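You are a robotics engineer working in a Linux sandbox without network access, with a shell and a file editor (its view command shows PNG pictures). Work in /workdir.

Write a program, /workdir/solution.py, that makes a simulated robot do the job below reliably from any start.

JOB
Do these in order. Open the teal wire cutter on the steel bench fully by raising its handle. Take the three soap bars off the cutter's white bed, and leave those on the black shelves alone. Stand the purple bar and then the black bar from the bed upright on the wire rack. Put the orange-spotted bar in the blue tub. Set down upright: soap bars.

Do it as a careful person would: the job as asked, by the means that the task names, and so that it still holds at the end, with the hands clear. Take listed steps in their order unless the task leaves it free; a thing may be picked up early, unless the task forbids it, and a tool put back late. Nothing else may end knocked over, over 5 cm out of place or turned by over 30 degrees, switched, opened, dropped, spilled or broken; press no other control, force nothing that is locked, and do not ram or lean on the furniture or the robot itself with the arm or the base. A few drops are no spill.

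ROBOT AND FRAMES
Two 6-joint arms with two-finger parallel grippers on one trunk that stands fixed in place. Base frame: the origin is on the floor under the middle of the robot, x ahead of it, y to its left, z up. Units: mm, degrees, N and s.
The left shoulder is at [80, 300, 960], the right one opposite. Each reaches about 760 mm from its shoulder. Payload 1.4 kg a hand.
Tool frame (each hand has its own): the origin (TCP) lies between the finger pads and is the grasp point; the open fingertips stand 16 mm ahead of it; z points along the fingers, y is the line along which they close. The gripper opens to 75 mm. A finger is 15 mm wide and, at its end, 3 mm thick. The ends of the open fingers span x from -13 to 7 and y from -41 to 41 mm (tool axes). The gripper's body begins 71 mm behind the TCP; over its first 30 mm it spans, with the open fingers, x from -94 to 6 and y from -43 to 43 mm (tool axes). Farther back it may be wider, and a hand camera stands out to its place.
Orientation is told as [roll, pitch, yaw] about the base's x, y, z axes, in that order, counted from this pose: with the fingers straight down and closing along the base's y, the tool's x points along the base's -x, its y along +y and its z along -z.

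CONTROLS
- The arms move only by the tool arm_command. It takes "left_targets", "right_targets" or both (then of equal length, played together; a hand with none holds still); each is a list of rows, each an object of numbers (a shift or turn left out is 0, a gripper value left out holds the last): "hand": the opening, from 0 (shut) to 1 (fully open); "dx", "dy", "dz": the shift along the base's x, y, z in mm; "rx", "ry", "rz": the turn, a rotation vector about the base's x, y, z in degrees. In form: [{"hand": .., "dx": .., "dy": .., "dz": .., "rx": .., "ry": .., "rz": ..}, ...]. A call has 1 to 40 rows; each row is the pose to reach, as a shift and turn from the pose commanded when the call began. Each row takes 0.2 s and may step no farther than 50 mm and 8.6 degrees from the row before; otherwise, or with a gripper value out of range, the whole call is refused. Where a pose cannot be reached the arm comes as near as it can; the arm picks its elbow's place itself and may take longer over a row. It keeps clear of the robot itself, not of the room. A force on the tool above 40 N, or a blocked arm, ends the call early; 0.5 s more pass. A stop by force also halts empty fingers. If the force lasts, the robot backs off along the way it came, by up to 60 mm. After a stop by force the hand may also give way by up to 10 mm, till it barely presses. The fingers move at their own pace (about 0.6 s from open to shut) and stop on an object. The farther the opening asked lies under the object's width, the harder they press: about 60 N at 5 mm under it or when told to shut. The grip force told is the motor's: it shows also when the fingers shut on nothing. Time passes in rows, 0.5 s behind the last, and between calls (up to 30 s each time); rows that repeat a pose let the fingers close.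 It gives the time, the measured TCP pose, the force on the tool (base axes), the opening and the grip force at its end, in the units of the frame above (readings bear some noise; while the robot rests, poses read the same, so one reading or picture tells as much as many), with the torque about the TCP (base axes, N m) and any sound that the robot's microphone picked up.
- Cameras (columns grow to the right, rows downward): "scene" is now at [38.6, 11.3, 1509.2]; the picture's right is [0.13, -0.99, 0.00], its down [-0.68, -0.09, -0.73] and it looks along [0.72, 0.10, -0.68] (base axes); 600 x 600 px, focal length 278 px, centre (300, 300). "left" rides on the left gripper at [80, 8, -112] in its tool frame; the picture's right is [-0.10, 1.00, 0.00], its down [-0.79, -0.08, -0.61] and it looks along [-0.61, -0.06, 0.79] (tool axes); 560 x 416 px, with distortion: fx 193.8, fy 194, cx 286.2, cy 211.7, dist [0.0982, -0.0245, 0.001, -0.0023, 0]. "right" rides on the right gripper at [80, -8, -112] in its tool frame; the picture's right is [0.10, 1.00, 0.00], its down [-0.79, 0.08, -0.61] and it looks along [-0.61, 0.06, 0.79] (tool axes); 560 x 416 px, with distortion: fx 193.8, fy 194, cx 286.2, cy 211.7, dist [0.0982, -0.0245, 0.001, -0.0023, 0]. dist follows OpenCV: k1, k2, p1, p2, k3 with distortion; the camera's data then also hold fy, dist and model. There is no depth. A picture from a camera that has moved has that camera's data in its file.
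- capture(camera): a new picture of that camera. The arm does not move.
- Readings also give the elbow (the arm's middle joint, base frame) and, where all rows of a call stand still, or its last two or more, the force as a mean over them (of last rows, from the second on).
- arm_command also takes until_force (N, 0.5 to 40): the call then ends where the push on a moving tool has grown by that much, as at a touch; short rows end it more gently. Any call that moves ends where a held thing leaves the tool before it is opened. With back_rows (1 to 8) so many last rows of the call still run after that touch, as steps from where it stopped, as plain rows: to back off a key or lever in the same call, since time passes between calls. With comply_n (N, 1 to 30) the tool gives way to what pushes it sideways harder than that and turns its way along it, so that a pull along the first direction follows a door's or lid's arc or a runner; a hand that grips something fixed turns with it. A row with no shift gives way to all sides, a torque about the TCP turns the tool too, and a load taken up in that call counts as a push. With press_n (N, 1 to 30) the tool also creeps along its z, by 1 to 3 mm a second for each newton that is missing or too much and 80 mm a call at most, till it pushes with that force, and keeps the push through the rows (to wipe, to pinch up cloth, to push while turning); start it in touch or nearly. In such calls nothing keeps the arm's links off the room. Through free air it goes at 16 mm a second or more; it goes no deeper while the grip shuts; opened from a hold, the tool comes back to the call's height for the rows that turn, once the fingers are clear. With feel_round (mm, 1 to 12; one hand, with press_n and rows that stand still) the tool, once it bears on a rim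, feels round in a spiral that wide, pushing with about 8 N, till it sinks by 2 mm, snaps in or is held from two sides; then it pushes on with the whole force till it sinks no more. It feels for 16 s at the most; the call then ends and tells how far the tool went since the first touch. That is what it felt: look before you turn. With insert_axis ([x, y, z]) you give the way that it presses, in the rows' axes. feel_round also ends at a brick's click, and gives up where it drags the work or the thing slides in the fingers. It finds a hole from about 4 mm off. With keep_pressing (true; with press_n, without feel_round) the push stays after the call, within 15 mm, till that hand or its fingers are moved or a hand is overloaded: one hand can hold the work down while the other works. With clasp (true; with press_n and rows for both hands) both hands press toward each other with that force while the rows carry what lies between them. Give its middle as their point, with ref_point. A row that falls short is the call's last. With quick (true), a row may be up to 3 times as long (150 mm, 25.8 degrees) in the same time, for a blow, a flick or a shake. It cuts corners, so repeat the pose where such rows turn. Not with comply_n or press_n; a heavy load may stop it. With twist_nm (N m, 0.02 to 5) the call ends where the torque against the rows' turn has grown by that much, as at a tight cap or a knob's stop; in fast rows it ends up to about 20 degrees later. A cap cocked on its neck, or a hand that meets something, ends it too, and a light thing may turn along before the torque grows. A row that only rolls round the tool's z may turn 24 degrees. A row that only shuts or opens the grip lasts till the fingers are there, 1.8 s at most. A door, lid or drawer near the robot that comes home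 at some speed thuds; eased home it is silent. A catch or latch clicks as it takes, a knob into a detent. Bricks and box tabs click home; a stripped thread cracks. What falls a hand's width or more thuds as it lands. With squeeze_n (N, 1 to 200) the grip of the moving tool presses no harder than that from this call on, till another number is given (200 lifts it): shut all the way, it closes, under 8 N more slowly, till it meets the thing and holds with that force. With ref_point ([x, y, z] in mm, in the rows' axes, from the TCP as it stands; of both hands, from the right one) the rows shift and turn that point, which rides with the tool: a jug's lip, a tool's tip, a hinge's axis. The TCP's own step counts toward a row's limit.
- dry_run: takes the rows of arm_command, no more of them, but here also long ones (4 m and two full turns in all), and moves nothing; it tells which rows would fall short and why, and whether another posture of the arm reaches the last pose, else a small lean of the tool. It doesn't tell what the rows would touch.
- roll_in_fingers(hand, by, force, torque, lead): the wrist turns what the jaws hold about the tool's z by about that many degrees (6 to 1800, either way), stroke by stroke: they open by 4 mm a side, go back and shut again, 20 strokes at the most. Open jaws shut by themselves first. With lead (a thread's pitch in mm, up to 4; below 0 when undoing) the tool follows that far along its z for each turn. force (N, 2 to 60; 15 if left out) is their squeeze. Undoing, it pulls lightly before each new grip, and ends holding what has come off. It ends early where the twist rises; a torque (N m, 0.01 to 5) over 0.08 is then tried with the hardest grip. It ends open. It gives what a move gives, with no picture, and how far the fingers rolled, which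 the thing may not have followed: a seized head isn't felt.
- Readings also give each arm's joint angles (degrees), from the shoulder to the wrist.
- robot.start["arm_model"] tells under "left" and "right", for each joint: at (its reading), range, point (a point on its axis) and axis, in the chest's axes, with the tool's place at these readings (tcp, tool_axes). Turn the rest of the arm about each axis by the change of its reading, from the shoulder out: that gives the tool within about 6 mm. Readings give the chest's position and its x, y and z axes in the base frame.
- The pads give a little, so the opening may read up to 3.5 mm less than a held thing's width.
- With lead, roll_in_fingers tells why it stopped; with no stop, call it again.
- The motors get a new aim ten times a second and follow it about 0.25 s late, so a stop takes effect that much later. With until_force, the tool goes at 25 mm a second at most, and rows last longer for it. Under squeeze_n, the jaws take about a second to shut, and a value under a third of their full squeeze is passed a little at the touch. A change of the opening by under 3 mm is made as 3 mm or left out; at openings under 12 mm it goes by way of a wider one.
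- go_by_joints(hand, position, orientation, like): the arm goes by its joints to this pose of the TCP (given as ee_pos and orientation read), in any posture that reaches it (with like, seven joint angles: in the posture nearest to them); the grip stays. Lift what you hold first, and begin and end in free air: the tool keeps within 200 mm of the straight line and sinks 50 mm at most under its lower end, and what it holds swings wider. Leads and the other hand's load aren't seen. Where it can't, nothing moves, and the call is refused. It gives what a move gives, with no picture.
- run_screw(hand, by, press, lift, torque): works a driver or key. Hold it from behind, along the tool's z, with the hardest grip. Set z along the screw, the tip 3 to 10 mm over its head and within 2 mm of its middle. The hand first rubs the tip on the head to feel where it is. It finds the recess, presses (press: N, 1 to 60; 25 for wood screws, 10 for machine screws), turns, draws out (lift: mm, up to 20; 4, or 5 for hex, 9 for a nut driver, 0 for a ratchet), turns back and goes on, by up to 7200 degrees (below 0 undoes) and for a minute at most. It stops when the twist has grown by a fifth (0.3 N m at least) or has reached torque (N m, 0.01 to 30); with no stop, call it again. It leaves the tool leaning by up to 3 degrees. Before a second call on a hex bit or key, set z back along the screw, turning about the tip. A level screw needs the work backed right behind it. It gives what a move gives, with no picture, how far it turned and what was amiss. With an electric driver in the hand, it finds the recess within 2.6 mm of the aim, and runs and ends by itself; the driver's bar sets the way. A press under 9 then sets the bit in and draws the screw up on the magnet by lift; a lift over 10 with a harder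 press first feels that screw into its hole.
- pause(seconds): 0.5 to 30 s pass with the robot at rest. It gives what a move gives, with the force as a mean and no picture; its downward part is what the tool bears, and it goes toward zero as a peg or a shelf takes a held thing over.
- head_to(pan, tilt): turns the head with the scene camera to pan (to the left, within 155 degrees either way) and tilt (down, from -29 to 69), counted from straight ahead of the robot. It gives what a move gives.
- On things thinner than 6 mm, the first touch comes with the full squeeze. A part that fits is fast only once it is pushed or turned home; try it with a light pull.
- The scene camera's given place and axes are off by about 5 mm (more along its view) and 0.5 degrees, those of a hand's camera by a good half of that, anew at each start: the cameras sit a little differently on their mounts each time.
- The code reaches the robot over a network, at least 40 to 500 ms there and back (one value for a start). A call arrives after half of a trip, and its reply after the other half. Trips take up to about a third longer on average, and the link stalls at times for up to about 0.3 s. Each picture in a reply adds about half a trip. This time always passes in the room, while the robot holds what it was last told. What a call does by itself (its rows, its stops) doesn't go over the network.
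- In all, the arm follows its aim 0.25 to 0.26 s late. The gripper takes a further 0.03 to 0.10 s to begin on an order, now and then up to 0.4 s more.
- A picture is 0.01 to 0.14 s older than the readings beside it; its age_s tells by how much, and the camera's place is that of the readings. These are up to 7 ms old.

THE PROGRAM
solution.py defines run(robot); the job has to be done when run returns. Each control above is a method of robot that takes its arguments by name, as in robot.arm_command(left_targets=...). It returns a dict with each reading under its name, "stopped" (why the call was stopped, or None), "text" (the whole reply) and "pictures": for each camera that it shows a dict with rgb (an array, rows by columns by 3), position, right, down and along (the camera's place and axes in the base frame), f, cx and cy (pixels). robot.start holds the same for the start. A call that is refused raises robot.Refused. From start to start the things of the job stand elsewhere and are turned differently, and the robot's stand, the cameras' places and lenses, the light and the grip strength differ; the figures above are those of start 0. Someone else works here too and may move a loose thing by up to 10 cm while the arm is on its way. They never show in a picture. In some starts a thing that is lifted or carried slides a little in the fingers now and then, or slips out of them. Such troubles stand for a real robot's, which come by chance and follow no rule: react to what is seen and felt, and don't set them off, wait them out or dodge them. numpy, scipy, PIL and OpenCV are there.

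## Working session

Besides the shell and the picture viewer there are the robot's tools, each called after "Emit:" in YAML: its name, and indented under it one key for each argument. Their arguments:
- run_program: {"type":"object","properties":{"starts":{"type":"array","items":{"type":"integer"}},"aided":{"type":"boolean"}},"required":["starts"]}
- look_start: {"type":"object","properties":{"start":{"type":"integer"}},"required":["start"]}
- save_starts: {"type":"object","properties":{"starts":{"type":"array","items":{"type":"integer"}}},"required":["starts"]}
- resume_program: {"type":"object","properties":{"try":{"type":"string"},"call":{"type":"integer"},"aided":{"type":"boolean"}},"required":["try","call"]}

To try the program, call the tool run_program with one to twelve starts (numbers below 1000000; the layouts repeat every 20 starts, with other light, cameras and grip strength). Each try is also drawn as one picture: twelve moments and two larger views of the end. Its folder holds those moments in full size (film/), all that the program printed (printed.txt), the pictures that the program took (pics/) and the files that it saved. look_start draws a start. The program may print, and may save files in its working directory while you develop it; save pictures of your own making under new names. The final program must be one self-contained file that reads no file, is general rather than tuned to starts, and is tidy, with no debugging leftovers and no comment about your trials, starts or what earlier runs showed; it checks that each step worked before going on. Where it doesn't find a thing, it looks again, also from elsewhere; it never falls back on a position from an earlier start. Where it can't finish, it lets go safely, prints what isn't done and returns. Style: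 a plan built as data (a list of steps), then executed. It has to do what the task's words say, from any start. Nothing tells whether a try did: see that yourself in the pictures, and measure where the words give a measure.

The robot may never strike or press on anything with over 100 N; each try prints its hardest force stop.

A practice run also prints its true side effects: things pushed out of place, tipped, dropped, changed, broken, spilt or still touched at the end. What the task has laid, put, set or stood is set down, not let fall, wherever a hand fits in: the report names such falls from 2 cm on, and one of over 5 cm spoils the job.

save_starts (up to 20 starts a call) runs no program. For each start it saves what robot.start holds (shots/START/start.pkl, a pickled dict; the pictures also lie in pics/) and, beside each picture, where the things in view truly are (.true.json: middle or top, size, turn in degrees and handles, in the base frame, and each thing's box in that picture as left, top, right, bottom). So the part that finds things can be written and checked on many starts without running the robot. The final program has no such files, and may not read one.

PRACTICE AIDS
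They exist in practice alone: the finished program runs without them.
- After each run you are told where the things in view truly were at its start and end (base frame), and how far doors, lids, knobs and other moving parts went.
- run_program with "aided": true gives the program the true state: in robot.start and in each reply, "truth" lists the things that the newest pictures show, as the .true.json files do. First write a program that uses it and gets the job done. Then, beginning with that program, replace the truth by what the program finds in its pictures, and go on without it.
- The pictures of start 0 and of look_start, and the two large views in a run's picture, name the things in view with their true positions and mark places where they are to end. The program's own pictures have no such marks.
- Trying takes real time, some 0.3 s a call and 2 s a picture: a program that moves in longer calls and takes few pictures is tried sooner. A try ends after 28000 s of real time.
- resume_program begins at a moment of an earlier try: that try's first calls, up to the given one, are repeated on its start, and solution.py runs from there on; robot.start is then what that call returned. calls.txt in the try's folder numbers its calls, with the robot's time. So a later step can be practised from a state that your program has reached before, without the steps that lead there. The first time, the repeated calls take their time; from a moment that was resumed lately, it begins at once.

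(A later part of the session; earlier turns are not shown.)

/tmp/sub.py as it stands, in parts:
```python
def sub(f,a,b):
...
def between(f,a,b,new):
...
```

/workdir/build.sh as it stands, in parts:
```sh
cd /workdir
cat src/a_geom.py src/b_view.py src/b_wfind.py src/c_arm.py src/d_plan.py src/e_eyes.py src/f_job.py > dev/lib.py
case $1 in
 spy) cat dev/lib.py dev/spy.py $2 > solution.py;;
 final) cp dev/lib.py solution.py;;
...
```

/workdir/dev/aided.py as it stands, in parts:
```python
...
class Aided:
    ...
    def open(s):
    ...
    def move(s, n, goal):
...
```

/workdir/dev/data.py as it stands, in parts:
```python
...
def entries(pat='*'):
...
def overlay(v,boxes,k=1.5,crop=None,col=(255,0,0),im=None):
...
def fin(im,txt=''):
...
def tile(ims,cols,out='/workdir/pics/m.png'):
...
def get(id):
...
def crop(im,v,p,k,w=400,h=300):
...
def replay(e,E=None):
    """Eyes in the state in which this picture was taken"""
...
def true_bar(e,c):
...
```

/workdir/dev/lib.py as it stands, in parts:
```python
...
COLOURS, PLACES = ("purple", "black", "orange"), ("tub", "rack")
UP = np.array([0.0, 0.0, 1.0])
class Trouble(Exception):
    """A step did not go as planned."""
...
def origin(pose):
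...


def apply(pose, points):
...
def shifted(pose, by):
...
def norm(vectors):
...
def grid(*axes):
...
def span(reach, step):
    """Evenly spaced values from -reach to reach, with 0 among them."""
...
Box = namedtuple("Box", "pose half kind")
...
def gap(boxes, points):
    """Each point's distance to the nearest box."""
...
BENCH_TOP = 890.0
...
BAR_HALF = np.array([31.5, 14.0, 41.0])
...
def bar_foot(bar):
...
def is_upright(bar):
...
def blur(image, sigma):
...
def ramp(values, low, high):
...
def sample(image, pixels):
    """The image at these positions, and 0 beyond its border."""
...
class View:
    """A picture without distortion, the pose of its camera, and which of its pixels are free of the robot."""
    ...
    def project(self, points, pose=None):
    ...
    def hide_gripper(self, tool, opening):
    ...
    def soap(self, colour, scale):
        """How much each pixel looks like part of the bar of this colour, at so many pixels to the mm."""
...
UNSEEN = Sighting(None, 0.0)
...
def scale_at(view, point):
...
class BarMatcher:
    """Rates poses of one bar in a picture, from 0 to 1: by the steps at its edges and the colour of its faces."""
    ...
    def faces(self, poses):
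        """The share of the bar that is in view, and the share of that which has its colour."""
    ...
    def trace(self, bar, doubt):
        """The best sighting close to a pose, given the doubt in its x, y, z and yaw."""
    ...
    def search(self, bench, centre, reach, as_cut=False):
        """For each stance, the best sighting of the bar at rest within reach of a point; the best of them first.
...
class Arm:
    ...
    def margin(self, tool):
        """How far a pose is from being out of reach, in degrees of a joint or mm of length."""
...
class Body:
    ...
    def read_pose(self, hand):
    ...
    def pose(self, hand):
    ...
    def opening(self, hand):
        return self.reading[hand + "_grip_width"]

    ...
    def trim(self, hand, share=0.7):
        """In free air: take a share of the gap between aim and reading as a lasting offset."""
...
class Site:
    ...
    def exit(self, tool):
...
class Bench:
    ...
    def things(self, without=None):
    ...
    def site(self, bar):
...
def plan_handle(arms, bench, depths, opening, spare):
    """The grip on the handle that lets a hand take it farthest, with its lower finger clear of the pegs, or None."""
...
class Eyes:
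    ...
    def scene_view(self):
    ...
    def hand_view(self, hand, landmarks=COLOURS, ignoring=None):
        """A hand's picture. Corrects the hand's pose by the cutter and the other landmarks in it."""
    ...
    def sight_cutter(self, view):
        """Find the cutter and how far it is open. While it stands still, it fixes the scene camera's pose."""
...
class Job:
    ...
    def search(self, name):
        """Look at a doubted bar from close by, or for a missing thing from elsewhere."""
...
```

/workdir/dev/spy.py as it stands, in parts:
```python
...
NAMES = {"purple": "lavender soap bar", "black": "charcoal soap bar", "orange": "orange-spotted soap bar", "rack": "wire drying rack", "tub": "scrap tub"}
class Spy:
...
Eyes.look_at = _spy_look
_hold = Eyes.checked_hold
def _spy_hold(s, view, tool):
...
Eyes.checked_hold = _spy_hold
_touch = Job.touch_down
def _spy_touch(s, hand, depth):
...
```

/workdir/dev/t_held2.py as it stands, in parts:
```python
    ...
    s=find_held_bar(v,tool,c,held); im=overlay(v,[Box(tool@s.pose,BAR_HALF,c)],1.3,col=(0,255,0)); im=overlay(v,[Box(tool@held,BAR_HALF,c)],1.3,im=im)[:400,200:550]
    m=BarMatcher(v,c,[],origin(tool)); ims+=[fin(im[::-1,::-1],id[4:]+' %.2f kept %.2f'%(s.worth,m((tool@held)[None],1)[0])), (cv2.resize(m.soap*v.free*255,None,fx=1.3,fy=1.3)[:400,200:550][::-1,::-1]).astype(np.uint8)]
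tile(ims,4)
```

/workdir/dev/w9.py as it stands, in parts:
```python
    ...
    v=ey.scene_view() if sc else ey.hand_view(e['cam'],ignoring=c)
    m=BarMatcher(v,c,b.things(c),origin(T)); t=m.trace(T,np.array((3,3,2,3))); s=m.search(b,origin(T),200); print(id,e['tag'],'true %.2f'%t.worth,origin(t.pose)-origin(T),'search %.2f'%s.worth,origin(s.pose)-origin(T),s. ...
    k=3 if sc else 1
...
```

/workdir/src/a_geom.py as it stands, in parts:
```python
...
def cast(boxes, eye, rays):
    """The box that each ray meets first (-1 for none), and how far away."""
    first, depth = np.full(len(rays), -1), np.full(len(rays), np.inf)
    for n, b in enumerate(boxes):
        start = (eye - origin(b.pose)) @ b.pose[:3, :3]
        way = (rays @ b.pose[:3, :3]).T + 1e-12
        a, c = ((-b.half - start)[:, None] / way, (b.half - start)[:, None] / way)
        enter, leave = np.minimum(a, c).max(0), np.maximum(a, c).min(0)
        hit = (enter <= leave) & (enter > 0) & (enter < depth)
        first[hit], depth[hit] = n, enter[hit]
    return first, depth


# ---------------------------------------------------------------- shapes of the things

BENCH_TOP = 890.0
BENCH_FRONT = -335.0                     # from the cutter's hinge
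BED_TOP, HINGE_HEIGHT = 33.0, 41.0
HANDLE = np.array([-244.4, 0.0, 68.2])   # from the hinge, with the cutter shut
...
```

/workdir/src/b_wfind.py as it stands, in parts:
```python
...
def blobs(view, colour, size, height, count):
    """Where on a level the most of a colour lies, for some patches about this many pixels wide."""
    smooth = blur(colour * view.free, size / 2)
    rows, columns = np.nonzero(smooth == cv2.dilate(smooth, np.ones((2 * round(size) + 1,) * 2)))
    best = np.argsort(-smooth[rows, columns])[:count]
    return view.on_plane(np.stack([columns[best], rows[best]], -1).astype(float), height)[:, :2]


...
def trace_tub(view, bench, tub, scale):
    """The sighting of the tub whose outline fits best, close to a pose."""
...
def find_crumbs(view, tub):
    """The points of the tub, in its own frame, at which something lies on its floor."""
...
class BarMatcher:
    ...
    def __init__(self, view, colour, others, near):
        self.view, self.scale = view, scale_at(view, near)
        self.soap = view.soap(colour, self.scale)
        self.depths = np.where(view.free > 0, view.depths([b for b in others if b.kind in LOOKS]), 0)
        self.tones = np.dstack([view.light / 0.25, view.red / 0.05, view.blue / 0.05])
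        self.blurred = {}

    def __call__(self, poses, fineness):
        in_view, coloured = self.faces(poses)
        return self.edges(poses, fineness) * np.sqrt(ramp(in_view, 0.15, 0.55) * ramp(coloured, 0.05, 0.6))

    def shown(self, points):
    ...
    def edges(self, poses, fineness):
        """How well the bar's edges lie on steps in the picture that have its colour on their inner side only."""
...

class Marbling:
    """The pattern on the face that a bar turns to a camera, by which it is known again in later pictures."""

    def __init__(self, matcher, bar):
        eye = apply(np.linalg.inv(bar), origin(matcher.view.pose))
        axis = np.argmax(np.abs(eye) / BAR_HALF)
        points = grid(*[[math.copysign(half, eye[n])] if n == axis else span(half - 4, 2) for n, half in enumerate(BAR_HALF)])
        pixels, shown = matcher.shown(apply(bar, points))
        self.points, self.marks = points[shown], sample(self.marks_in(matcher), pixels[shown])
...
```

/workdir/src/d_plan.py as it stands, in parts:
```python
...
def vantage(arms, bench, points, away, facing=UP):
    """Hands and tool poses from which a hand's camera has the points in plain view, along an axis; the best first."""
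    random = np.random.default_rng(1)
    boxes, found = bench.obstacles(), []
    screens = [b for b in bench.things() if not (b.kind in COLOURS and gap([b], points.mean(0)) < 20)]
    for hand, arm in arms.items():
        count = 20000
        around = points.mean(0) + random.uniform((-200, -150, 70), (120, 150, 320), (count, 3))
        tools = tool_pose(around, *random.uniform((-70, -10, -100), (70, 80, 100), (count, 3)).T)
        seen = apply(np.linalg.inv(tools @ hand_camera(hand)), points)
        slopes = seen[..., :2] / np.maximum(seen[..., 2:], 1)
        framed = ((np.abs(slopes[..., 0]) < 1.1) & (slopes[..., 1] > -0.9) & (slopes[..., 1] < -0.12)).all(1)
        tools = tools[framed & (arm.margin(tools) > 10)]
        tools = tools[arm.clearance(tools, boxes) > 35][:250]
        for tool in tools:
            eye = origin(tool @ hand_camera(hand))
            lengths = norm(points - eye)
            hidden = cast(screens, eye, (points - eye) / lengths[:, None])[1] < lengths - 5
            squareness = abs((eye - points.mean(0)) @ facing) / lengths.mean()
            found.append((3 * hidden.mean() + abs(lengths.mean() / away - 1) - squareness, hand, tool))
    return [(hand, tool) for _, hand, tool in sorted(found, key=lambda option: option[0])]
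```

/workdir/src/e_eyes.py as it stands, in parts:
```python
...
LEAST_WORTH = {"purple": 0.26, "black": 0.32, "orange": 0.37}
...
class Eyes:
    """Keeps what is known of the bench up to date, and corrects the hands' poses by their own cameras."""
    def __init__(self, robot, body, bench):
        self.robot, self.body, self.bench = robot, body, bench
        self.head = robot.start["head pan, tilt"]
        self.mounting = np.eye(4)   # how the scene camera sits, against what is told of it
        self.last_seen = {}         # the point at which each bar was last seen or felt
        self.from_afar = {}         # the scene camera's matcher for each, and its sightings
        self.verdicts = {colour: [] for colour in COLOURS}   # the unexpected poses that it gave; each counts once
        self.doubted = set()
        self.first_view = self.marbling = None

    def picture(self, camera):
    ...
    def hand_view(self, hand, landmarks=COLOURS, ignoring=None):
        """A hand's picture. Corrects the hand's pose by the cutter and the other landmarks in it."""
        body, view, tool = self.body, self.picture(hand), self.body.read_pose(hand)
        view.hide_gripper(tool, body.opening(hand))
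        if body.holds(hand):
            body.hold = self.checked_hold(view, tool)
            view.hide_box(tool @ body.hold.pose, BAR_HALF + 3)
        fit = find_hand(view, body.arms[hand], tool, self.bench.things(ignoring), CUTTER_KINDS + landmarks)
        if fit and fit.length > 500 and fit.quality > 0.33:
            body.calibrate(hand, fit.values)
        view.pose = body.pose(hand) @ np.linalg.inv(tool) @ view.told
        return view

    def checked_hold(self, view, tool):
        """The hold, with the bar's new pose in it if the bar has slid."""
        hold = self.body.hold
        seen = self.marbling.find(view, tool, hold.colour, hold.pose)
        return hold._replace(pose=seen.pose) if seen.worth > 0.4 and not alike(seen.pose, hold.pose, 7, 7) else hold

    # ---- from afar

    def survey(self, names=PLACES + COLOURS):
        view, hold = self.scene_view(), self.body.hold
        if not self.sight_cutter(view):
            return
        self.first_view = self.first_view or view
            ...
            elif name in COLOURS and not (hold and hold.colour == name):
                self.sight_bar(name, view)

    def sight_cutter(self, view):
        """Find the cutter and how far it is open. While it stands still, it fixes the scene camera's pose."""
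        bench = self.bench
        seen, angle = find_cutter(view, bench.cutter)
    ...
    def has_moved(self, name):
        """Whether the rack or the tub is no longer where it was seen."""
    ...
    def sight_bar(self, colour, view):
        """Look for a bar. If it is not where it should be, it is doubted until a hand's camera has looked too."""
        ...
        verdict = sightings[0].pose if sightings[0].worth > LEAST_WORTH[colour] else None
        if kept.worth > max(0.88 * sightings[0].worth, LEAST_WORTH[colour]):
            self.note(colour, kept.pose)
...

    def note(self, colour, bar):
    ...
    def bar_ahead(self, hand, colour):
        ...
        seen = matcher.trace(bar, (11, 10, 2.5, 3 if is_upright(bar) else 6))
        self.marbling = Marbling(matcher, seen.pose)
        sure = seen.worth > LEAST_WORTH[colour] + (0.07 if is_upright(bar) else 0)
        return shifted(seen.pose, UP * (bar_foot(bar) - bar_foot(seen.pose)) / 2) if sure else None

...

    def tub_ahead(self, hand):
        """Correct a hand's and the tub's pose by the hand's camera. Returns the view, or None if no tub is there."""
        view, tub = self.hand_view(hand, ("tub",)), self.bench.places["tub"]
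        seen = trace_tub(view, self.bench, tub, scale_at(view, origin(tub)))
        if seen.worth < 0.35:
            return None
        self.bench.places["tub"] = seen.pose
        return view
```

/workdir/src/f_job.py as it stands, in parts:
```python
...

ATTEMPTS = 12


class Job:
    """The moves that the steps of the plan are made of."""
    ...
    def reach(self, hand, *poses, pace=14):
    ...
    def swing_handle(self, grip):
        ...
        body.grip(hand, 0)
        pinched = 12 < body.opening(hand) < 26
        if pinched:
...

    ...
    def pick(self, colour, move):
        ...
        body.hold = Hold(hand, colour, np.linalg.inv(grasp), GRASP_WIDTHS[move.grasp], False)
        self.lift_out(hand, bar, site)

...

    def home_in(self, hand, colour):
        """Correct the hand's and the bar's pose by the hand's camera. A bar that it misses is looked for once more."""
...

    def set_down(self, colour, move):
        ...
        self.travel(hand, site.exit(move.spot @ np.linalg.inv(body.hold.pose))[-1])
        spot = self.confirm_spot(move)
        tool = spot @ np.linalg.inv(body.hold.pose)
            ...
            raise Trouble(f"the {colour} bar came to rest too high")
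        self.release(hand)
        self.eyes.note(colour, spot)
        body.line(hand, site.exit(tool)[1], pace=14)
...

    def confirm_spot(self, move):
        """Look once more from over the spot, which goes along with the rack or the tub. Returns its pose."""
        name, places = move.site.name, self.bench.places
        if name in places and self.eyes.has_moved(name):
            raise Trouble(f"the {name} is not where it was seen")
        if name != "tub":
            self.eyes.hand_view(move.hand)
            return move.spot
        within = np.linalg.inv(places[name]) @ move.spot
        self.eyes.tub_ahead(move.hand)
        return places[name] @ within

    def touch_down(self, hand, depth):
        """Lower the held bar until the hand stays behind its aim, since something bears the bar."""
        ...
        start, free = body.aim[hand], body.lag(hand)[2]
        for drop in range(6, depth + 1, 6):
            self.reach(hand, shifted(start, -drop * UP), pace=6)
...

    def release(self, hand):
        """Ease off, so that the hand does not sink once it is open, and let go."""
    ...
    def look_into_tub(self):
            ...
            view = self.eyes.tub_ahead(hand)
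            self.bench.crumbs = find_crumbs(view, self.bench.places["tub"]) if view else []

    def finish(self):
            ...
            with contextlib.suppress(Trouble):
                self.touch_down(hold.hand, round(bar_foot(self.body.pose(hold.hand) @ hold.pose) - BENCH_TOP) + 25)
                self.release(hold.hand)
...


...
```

View /workdir/pics/m.png

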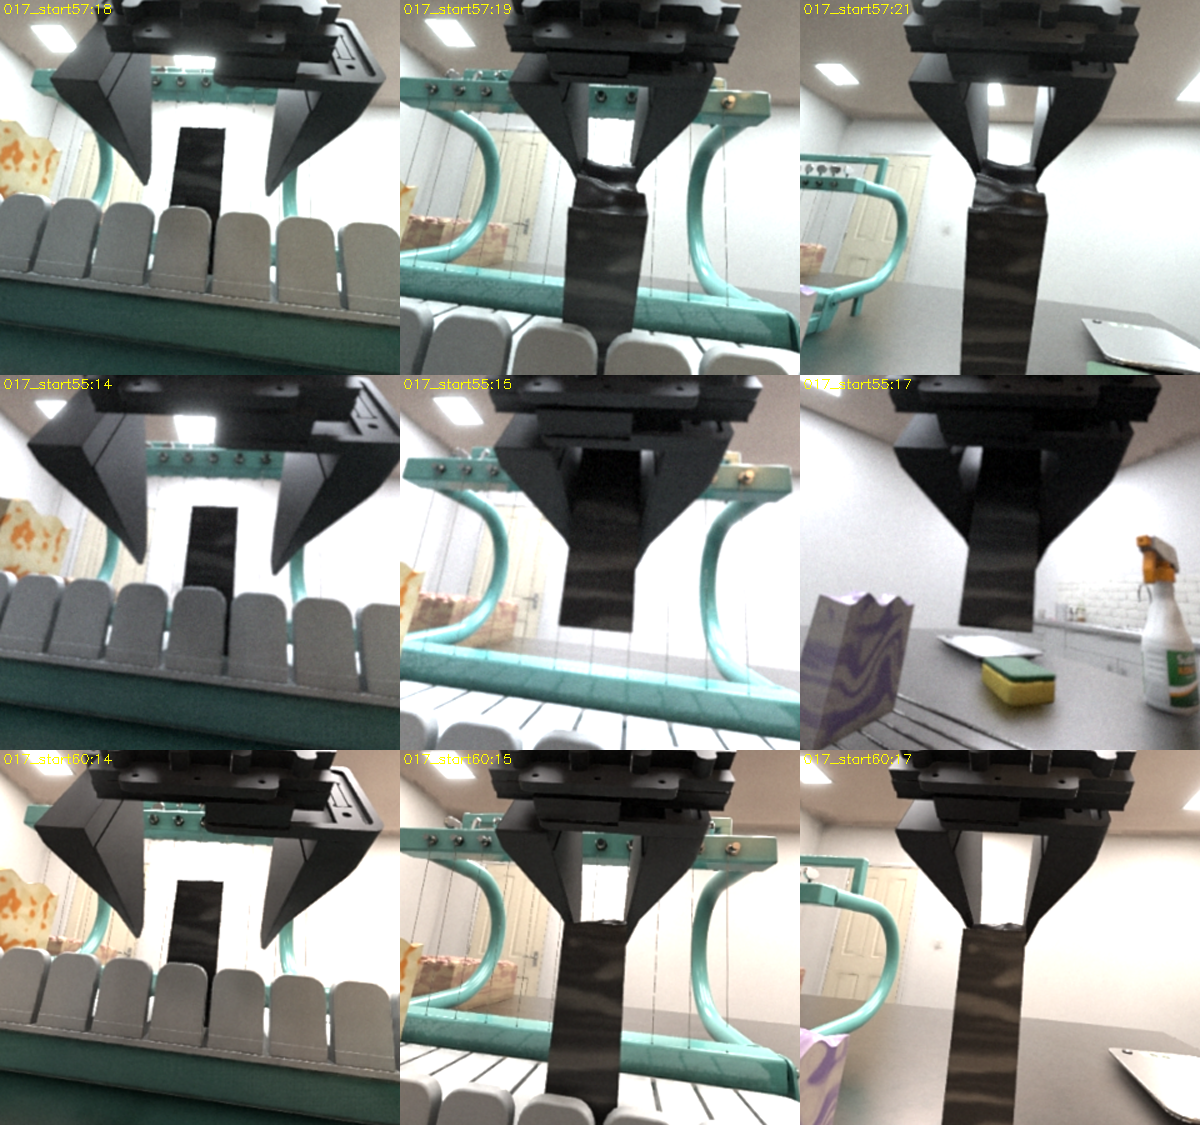

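```bash
cd /workdir/dev && cat > w17.py <<'E'
from data import *
ims=[]
for a in sys.argv[1:]:
    c,id=a.split(':',1); e=get(id); eyes=replay(e); b=eyes.bench
    v=eyes.scene_view() if e['cam']=='scene' else eyes.hand_view(e['cam'],ignoring=c)
    p=eyes.last_seen[c]; k=4 if e['cam']=='scene' else 1.2
    m=BarMatcher(v,c,b.things(c),p); S=m.search(b,p,400 if e['cam']=='scene' else 140); tr=m.trace(b.bars[c],(5,5,.5,4)) if c in b.bars else UNSEEN
    print(id,e['tag'],['%.2f'%s.worth for s in S],origin(S[0].pose),is_upright(S[0].pose),'kept %.2f'%tr.worth, m.faces(b.bars[c][None]) if c in b.bars else '')
    im=overlay(v,[Box(S[0].pose,BAR_HALF,c)],k)
    s=cv2.resize(v.soap(c,scale_at(v,p))*v.free*255,None,fx=k,fy=k).astype(np.uint8); f=(lambda x:x) if e['cam']=='scene' else (lambda x:x[::-1,::-1])
    ims+=[fin(f(crop(im,v,p,k,300,300)),a[:1]+id[2:].replace('start','')),f(crop(s,v,p,k,300,300))]
tile(ims,4)
E
OMP_NUM_THREADS=1 python w17.py black:017_start57:23 black:017_start57:24 black:017_start57:25 black:017_start57:26
```

```text
017_start57:23 set_down ['0.27', '0.20', '0.12'] [ 519.6 -325.5  953. ] True kept -0.00 (array([0.4]), array([0.]))
017_start57:24 parked ['0.41', '0.36', '0.34'] [ 431.1 -292.9  904. ] False kept 0.02 (array([1.]), array([0.1]))
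017_start57:25 look_at ['0.26', '0.26', '0.24'] [ 416.7 -307.9  921.5] False kept 0.18 (array([0.8]), array([0.2]))
017_start57:26 parked ['0.42', '0.37', '0.34'] [ 430.5 -292.1  904. ] False kept 0.39 (array([0.8]), array([0.6]))
```

View /workdir/pics/m.png

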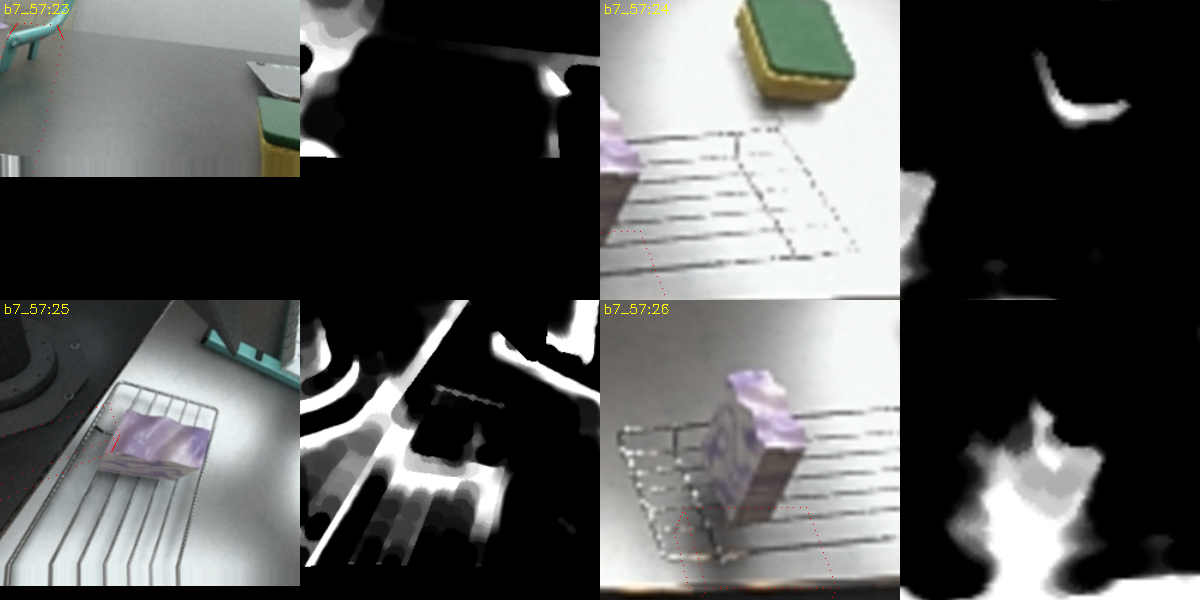

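```bash
cd /workdir/dev && cat > w18.py <<'E'
from data import *
ims=[]
for a in sys.argv[1:]:
    c,id=a.split(':',1); e=get(id); eyes=replay(e); b=eyes.bench
    v=eyes.scene_view(); eyes.sight_cutter(v); t=true_bar(dict(e,cutter=b.cutter),c)
    p=origin(t); k=6
    m=BarMatcher(v,c,b.things(c),p); S=m.search(b,p,220,True); tr=m.trace(t,(3,3,.5,4))
    print(id,'%.2f'%S[0].worth,origin(S[0].pose)-p,'true %.2f'%tr.worth,origin(tr.pose)-p, 'kept %.2f'%m.trace(b.bars[c],(5,5,.5,4)).worth if c in b.bars else '')
    im=overlay(v,[Box(S[0].pose,BAR_HALF,c)],k); im=overlay(v,[Box(t,BAR_HALF,c)],k,col=(0,255,0),im=im)
    s=cv2.resize(v.soap(c,scale_at(v,p))*v.free*255,None,fx=k,fy=k).astype(np.uint8)
    ims+=[fin(crop(im,v,p,k,300,300),a[:1]+id[2:].replace('start','')),crop(s,v,p,k,300,300)]
tile(ims,4)
E
OMP_NUM_THREADS=1 python w18.py purple:017_start53:0 purple:017_start53:3 black:017_start56:0 purple:017_start56:3 orange:017_start58:0 black:017_start59:0; sed -n 8,22p ../runs/017_start54/calls.txt | cut -c1-220
```

```text
017_start53:0 0.56 [27.3  0.5  0. ] true 0.55 [ 0.7  0.9 -0. ] 
017_start53:3 0.57 [0.4 1.4 0. ] true 0.57 [0.4 0.9 0. ] kept 0.50
017_start56:0 0.50 [-3.1  0.3  0. ] true 0.49 [-3.   0.9 -0.1] 
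017_start56:3 0.55 [1.3 1.3 0. ] true 0.55 [ 0.2  1.2 -0. ] kept 0.49
017_start58:0 0.60 [25.8  2.8  0. ] true 0.58 [-2.3  0.1 -0. ] 
017_start59:0 0.58 [21.9  1.2  0. ] true 0.58 [0.9 1.  0. ] 
8 25.2 s capture
9 27.5 s arm_command
10 27.8 s capture
11 30.2 s arm_command
12 32.6 s arm_command
13 34.4 s arm_command
14 36.4 s arm_command
15 41.4 s arm_command
16 42.7 s arm_command
17 42.9 s capture
18 51.9 s arm_command
19 56.8 s arm_command
20 57.0 s capture
21 59.3 s arm_command
22 59.5 s capture
```

View /workdir/pics/m.png

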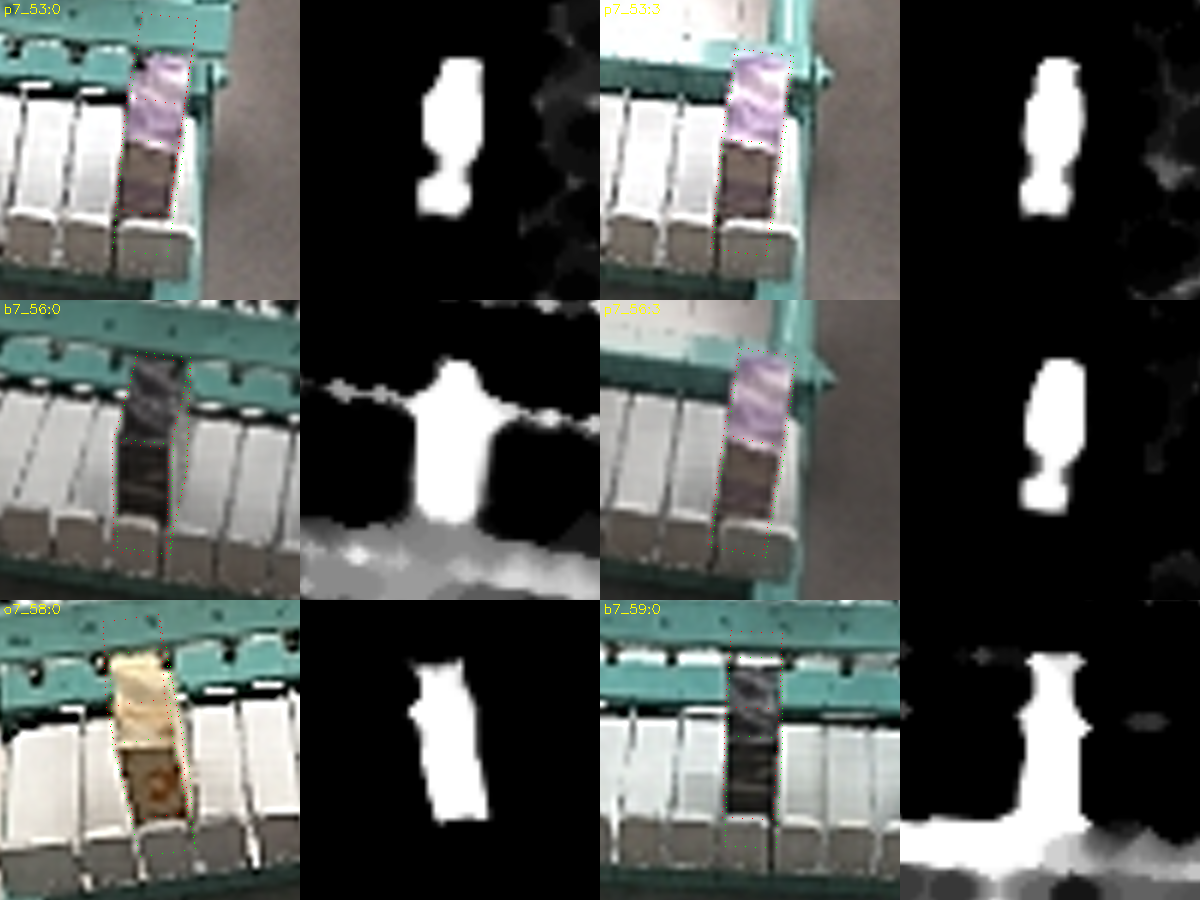

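```bash
cd /workdir/dev && cat > w19.py <<'E'
from data import *
ims=[]
for a in sys.argv[1:]:
    e=get(a); eyes=replay(e); b=eyes.bench; h=e['cam']; v=eyes.hand_view(h)
    print(a,h,e['offsets'][h],eyes.body.arms[h].offsets,origin(eyes.body.pose(h)),origin(eyes.body.aim[h]),b.angle,origin(b.cutter),e['reading'][h+'_grip_width'])
    ims.append(fin(overlay(v,b.things(),1),a))
print(plan_handle(eyes.body.arms,b,(3,-4),50,6))
tile(ims,2)
E
OMP_NUM_THREADS=1 python w19.py 017_start54:1 017_start54:2 017_start54:4 017_start54:5; ls ../runs/017_start54/film | head -3; grep -v capture ../runs/017_start54/printed.txt | head -5
```

```text
017_start54:1 left [0. 0. 0. 0. 0. 0.] [-0.  -0.7  0.7 -2.3 -1.4 -0.8] [ 481.5  153.  1196.8] [ 481.2  153.2 1196.8] 49.83924566282154 [654.  49. 890.] 50.0
017_start54:2 left [ 0.1 -0.6  0.5 -2.1 -1.3 -0.8] [ 0.6  0.6 -0.6 -1.3 -0.5 -1.1] [ 517.2  149.9 1170.3] [ 517.1  149.9 1170.7] 49.83924566282154 [654.  49. 890.] 50.0
017_start54:4 left [ 0.6  0.6 -0.7 -1.2 -0.5 -1.1] [ 0.2 -0.2  0.  -1.7 -1.2 -1.2] [ 483.7  133.4 1196.5] [ 483.7  132.3 1195.5] 51.729000124167506 [654.  49. 890.] 49.6
017_start54:5 left [ 0.1 -0.2 -0.1 -1.6 -1.3 -1.2] [-0.8 -0.6  0.5 -2.1 -2.2 -1.2] [ 516.3  126.5 1177. ] [ 516.4  126.2 1177.7] 51.729000124167506 [654.  49. 890.] 49.6
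HandleGrip(hand='left', side=np.float64(80.0), yaw=np.float64(0.0), tilt=np.float64(70.0), spin=np.float64(-90.0), depth=np.float64(-4.0), end=np.float64(84.0))
00_0s.png
01_13s.png
02_41s.png
open the cutter: the fingers did not close on the handle
  survey 3 angle 51.7 true 51.7
the right hand takes the purple bar to the rack
  down 30 lag 1,-1,-1,-0,6,11 foot 22 tilt 2 off [-8.  3.] price 0 tilt 0
  slid [ 7.  0. -4.] [0. 6. 0.] true tilt 1
```

View /workdir/pics/m.png

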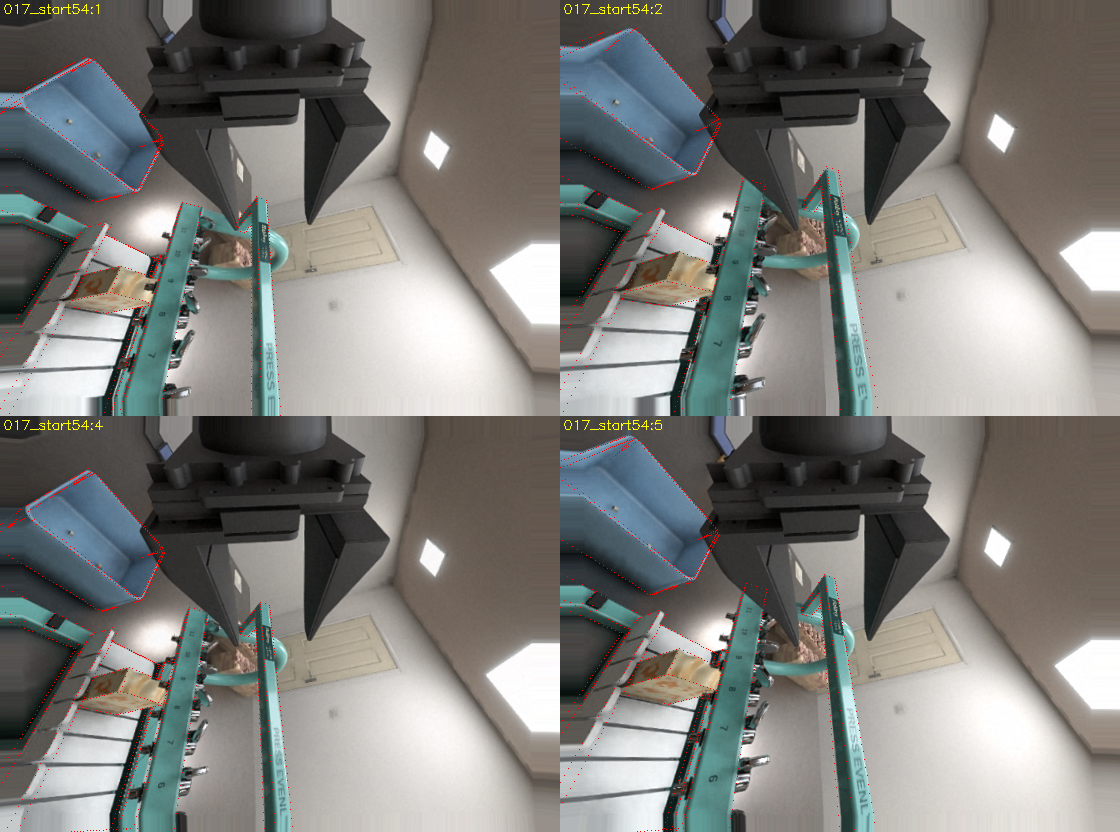

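```bash
cd /workdir/dev && cp -r ../src src_v3 && python - <<'E'
from sub import *
sub('src/f_job.py',"pinched = 12 < body.opening(hand) < 26","pinched = 7 < body.opening(hand) < 26")
# half hidden bars
sub('src/e_eyes.py',"""                self.sight_bar(name, view)

""","""                self.sight_bar(name, view)
        if self.bench.angle < 65:   # the lid hides the backs of the bars, so they will be found afresh
            self.last_seen.clear()

""")
sub('src/e_eyes.py',"if kept.worth > max(0.88 * sightings[0].worth, LEAST_WORTH[colour]):","if kept.worth > max((1 if new else 0.88) * sightings[0].worth, LEAST_WORTH[colour]):")
# no overlap
sub('src/b_wfind.py',"""        self.blurred = {}

    def __call__(self, poses, fineness):
        in_view, coloured = self.faces(poses)
        return self.edges(poses, fineness) * np.sqrt(ramp(in_view, 0.15, 0.55) * ramp(coloured, 0.05, 0.6))
""","""        self.other_bars, self.blurred = [b for b in others if b.kind in COLOURS], {}

    def __call__(self, poses, fineness):
        in_view, coloured = self.faces(poses)
        apart = ramp(gap(self.other_bars, origin(poses)), 2, 12)
        return self.edges(poses, fineness) * apart * np.sqrt(ramp(in_view, 0.15, 0.55) * ramp(coloured, 0.05, 0.6))
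""")
s=open('/workdir/src/b_wfind.py').read()
s=s[:s.index('class Marbling:')]+'''class HoldPrint:
    """How the upper part of a bar looks between the fingers. If the bar slides down, the room shows there instead."""

    def __init__(self, view, bar, others):
        eye = apply(np.linalg.inv(bar), origin(view.pose))
        faces = [[math.copysign(half, eye[n])] if n == np.argmax(np.abs(eye) / BAR_HALF) else span(half - 5, 2)
                 for n, half in enumerate(BAR_HALF)]
        points = apply(bar, grid(*faces))
        pixels, shown = BarMatcher(view, COLOURS[0], others, origin(bar)).shown(points)
        self.pixels = pixels[shown & (points[:, 2] > bar[2, 3] + 8)]
        self.tones = self.tones_in(view)

    def tones_in(self, view):
        return sample(np.log(blur(view.rgb, 2) + 25), self.pixels)

    def change(self, view):
        return norm(self.tones_in(view) - self.tones).sum() / (len(self.pixels) + 1)
'''
open('/workdir/src/b_wfind.py','w').write(s)
sub('src/e_eyes.py',"self.first_view = self.marbling = None","self.first_view = self.hold_print = None")
sub('src/e_eyes.py',"""            body.hold = self.checked_hold(view, tool)
""","")
between('src/e_eyes.py',"    def checked_hold(self","    # ---- from afar",'''    def note_hold(self):
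        hold = self.body.hold
        view, tool = self.picture(hold.hand), self.body.read_pose(hold.hand)
        view.hide_gripper(tool, hold.width)
        view.pose = self.body.pose(hold.hand) @ np.linalg.inv(tool) @ view.told
        self.hold_print = HoldPrint(view, self.body.pose(hold.hand) @ hold.pose, self.bench.things())

    def has_slid(self, view):
        return self.hold_print.change(view) > 0.7

''')
sub('src/e_eyes.py',"""        self.marbling = Marbling(matcher, seen.pose)
""","")
between('src/f_job.py',"        self.lift_out(hand, bar, site)","    def home_in(",'''        self.lift_out(hand, site.exit(tool))

    def lift_out(self, hand, way):
        """Lift a bar and draw it clear. One that has slid down in the fingers is put back, to be taken anew."""
        body, colour, height = self.body, self.body.hold.colour, self.body.pose(hand)[2, 3]
        self.eyes.note_hold()
        self.reach(hand, way[1])
        body.trim(hand)
        if self.eyes.has_slid(self.eyes.hand_view(hand)):
            self.touch_down(hand, body.pose(hand)[2, 3] - height)
            if body.pose(hand)[2, 3] > height + 15:
                self.release(hand)
                self.eyes.note(colour, self.taken_from)
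                raise Trouble(f"the {colour} bar slid in the fingers")
        self.reach(hand, *way[1:])
        body.trim(hand)

''')
between('src/f_job.py',"        spot = self.confirm_spot(move)","        self.release(hand)\n        self.eyes.note(colour, spot)",'''        spot, view = self.confirm_spot(move)
        tool = spot @ np.linalg.inv(body.hold.pose)
        if min(body.arms[hand].margin(pose) for pose in site.exit(tool)) < -2:
            raise Trouble(f"the spot for the {colour} bar is out of reach")
        slack = LONGEST_SLIDE if self.stopped_short or self.eyes.has_slid(view) else 0
        self.reach(hand, site.exit(tool)[-1], shifted(tool, (26 + slack) * UP))
        self.touch_down(hand, 72 + slack)
        if body.pose(hand)[2, 3] > tool[2, 3] + 18 + slack:
            self.stopped_short = True
            self.reach(hand, site.exit(tool)[-1])
            raise Trouble(f"the {colour} bar came to rest too high")
''')
between('src/f_job.py',"    def confirm_spot(self","    def touch_down(",'''    def confirm_spot(self, move):
        """Look once more from over the spot, which goes along with the rack or the tub. Returns it and the hand's view."""
        name, places = move.site.name, self.bench.places
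        if name in places and self.eyes.has_moved(name):
            raise Trouble(f"the {name} is not where it was seen")
        if name != "tub":
            return move.spot, self.eyes.hand_view(move.hand)
        within = np.linalg.inv(places[name]) @ move.spot
        view = self.eyes.tub_ahead(move.hand)
        return places[name] @ within, view

''')
sub('src/f_job.py',"for drop in range(6, depth + 1, 6):","for drop in np.arange(6, depth + 1, 6):")
sub('src/f_job.py',"round(bar_foot(self.body.pose(hold.hand) @ hold.pose) - BENCH_TOP) + 25","bar_foot(self.body.pose(hold.hand) @ hold.pose) - BENCH_TOP + 25")
sub('src/f_job.py',"ATTEMPTS = 12\n","ATTEMPTS = 12\nLONGEST_SLIDE = 36.0   # beyond which a bar hardly stays in the fingers\n")
between('src/e_eyes.py',"    def tub_ahead(self","        return view\n",'''    def tub_ahead(self, hand):
        """Correct a hand's and the tub's pose by the hand's camera. Returns the view."""
        view, tub = self.hand_view(hand, ("tub",)), self.bench.places["tub"]
        seen = trace_tub(view, self.bench, tub, scale_at(view, origin(tub)))
        if seen.worth > 0.35:
            self.bench.places["tub"] = seen.pose
''')
sub('src/f_job.py','''self.bench.crumbs = find_crumbs(view, self.bench.places["tub"]) if view else []''','''self.bench.crumbs = find_crumbs(view, self.bench.places["tub"])''')
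between('dev/spy.py',"_hold = Eyes.checked_hold","_touch = Job.touch_down",'''_slid = Eyes.has_slid
def _spy_slid(s, view):
    h = s.body.hold; t = Spy.T.get(NAMES[h.colour]); c = s.hold_print.change(view); hd = Spy.T.get('soap cutter handle')
    dz = t['centre'][2] - (s.body.pose(h.hand) @ h.pose)[2, 3] if t else 0
    if c > 0.45 or dz < -15 or (t and t['tilt'] > 8): print(f"  hold {len(Spy.log) - 1} {h.colour} change {c:.2f} n {len(s.hold_print.pixels)} dz {dz:.0f} tilt {t and t['tilt']}")
    return _slid(s, view)
Eyes.has_slid = _spy_slid
''')
E
cd .. && sh build.sh spy && tail -12 src/e_eyes.py && cat dev/sub.py
```

```text
        """Find out which end of a lying bar is its top."""
        bar = self.bench.bars[colour]
        matcher = self.close_matcher(hand, colour, origin(bar))
        self.note(colour, matcher.wavy_end_up(matcher.trace(bar, (7, 7, 2, 6)).pose))

    def tub_ahead(self, hand):
        """Correct a hand's and the tub's pose by the hand's camera. Returns the view."""
        view, tub = self.hand_view(hand, ("tub",)), self.bench.places["tub"]
        seen = trace_tub(view, self.bench, tub, scale_at(view, origin(tub)))
        if seen.worth > 0.35:
            self.bench.places["tub"] = seen.pose
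        return view
def sub(f,a,b):
    f='/workdir/'+f; s=open(f).read(); assert s.count(a)==1,(f,a,s.count(a)); open(f,'w').write(s.replace(a,b))
def between(f,a,b,new):
    f='/workdir/'+f; s=open(f).read(); i=s.index(a); j=s.index(b,i) if b else len(s); open(f,'w').write(s[:i]+new+s[j:])
```

```bash
cd /workdir/dev && python - <<'E'
from sub import *
sub('src/a_geom.py','''    return first, depth

''','''    return first, depth


def hidden(boxes, eye, points):
    lengths = norm(points - eye)
    return cast(boxes, eye, (points - eye) / lengths[:, None])[1] < lengths - 5

''')
sub('src/d_plan.py','''            hidden = cast(screens, eye, (points - eye) / lengths[:, None])[1] < lengths - 5
''','')
sub('src/d_plan.py','''            lengths = norm(points - eye)
            squareness = abs((eye - points.mean(0)) @ facing) / lengths.mean()
            found.append((3 * hidden.mean() + abs(lengths.mean() / away - 1) - squareness, hand, tool))''','''            length = norm(points - eye).mean()
            squareness = abs((eye - points.mean(0)) @ facing) / length
            found.append((3 * hidden(screens, eye, points).mean() + abs(length / away - 1) - squareness, hand, tool))''')
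sub('src/b_wfind.py','''        pixels, shown = BarMatcher(view, COLOURS[0], others, origin(bar)).shown(points)
        self.pixels = pixels[shown & (points[:, 2] > bar[2, 3] + 8)]
''','''        pixels = view.project(points[(points[:, 2] > bar[2, 3] + 8) & ~hidden(others, origin(view.pose), points)])
        self.pixels = pixels[sample(view.free, pixels) > 0.9]
''')
E
cd .. && sh build.sh spy && cd dev && cat > w20.py <<'E'
from data import *
# lift_out picture as the reference, confirm_spot as the later one
R=[];ref=None
for e in entries(sys.argv[1]):
    if not e.get('hold') or e['cam']=='scene': continue
    if e['tag']=='lift_out':
        ey=replay(e); ey.note_hold(); ref=ey.hold_print
    elif e['tag']=='confirm_spot' and ref: R.append((ref.change(View(e['pic'])),len(ref.pixels),e['carry'][0],e['id'][2:].replace('_start','_'))); ref=None
R.sort(); print(len(R),np.percentile([r[0] for r in R],(10,50,90))*100,min(r[1] for r in R)); print([('%.2f'%r[0],)+r[1:] for r in R[-12:]])
E
OMP_NUM_THREADS=1 python w20.py '01[567]*'
```

```text
62 [14.5 36.8 74.7] 72
[('0.59', 89, 'p', '7_59:8'), ('0.61', 90, 'b', '6_45:19'), ('0.61', 84, 'p', '5_21:8'), ('0.65', 79, 'o', '6_50:28'), ('0.68', 88, 'o', '7_56:29'), ('0.75', 95, 'o', '5_23:37'), ('0.79', 91, 'p', '5_29:8'), ('0.82', 92, 'b', '5_29:16'), ('0.85', 95, 'b', '7_57:21'), ('0.87', 91, 'b', '7_60:17'), ('1.03', 98, 'p', '5_23:17'), ('1.13', 92, 'b', '6_50:18')]
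```

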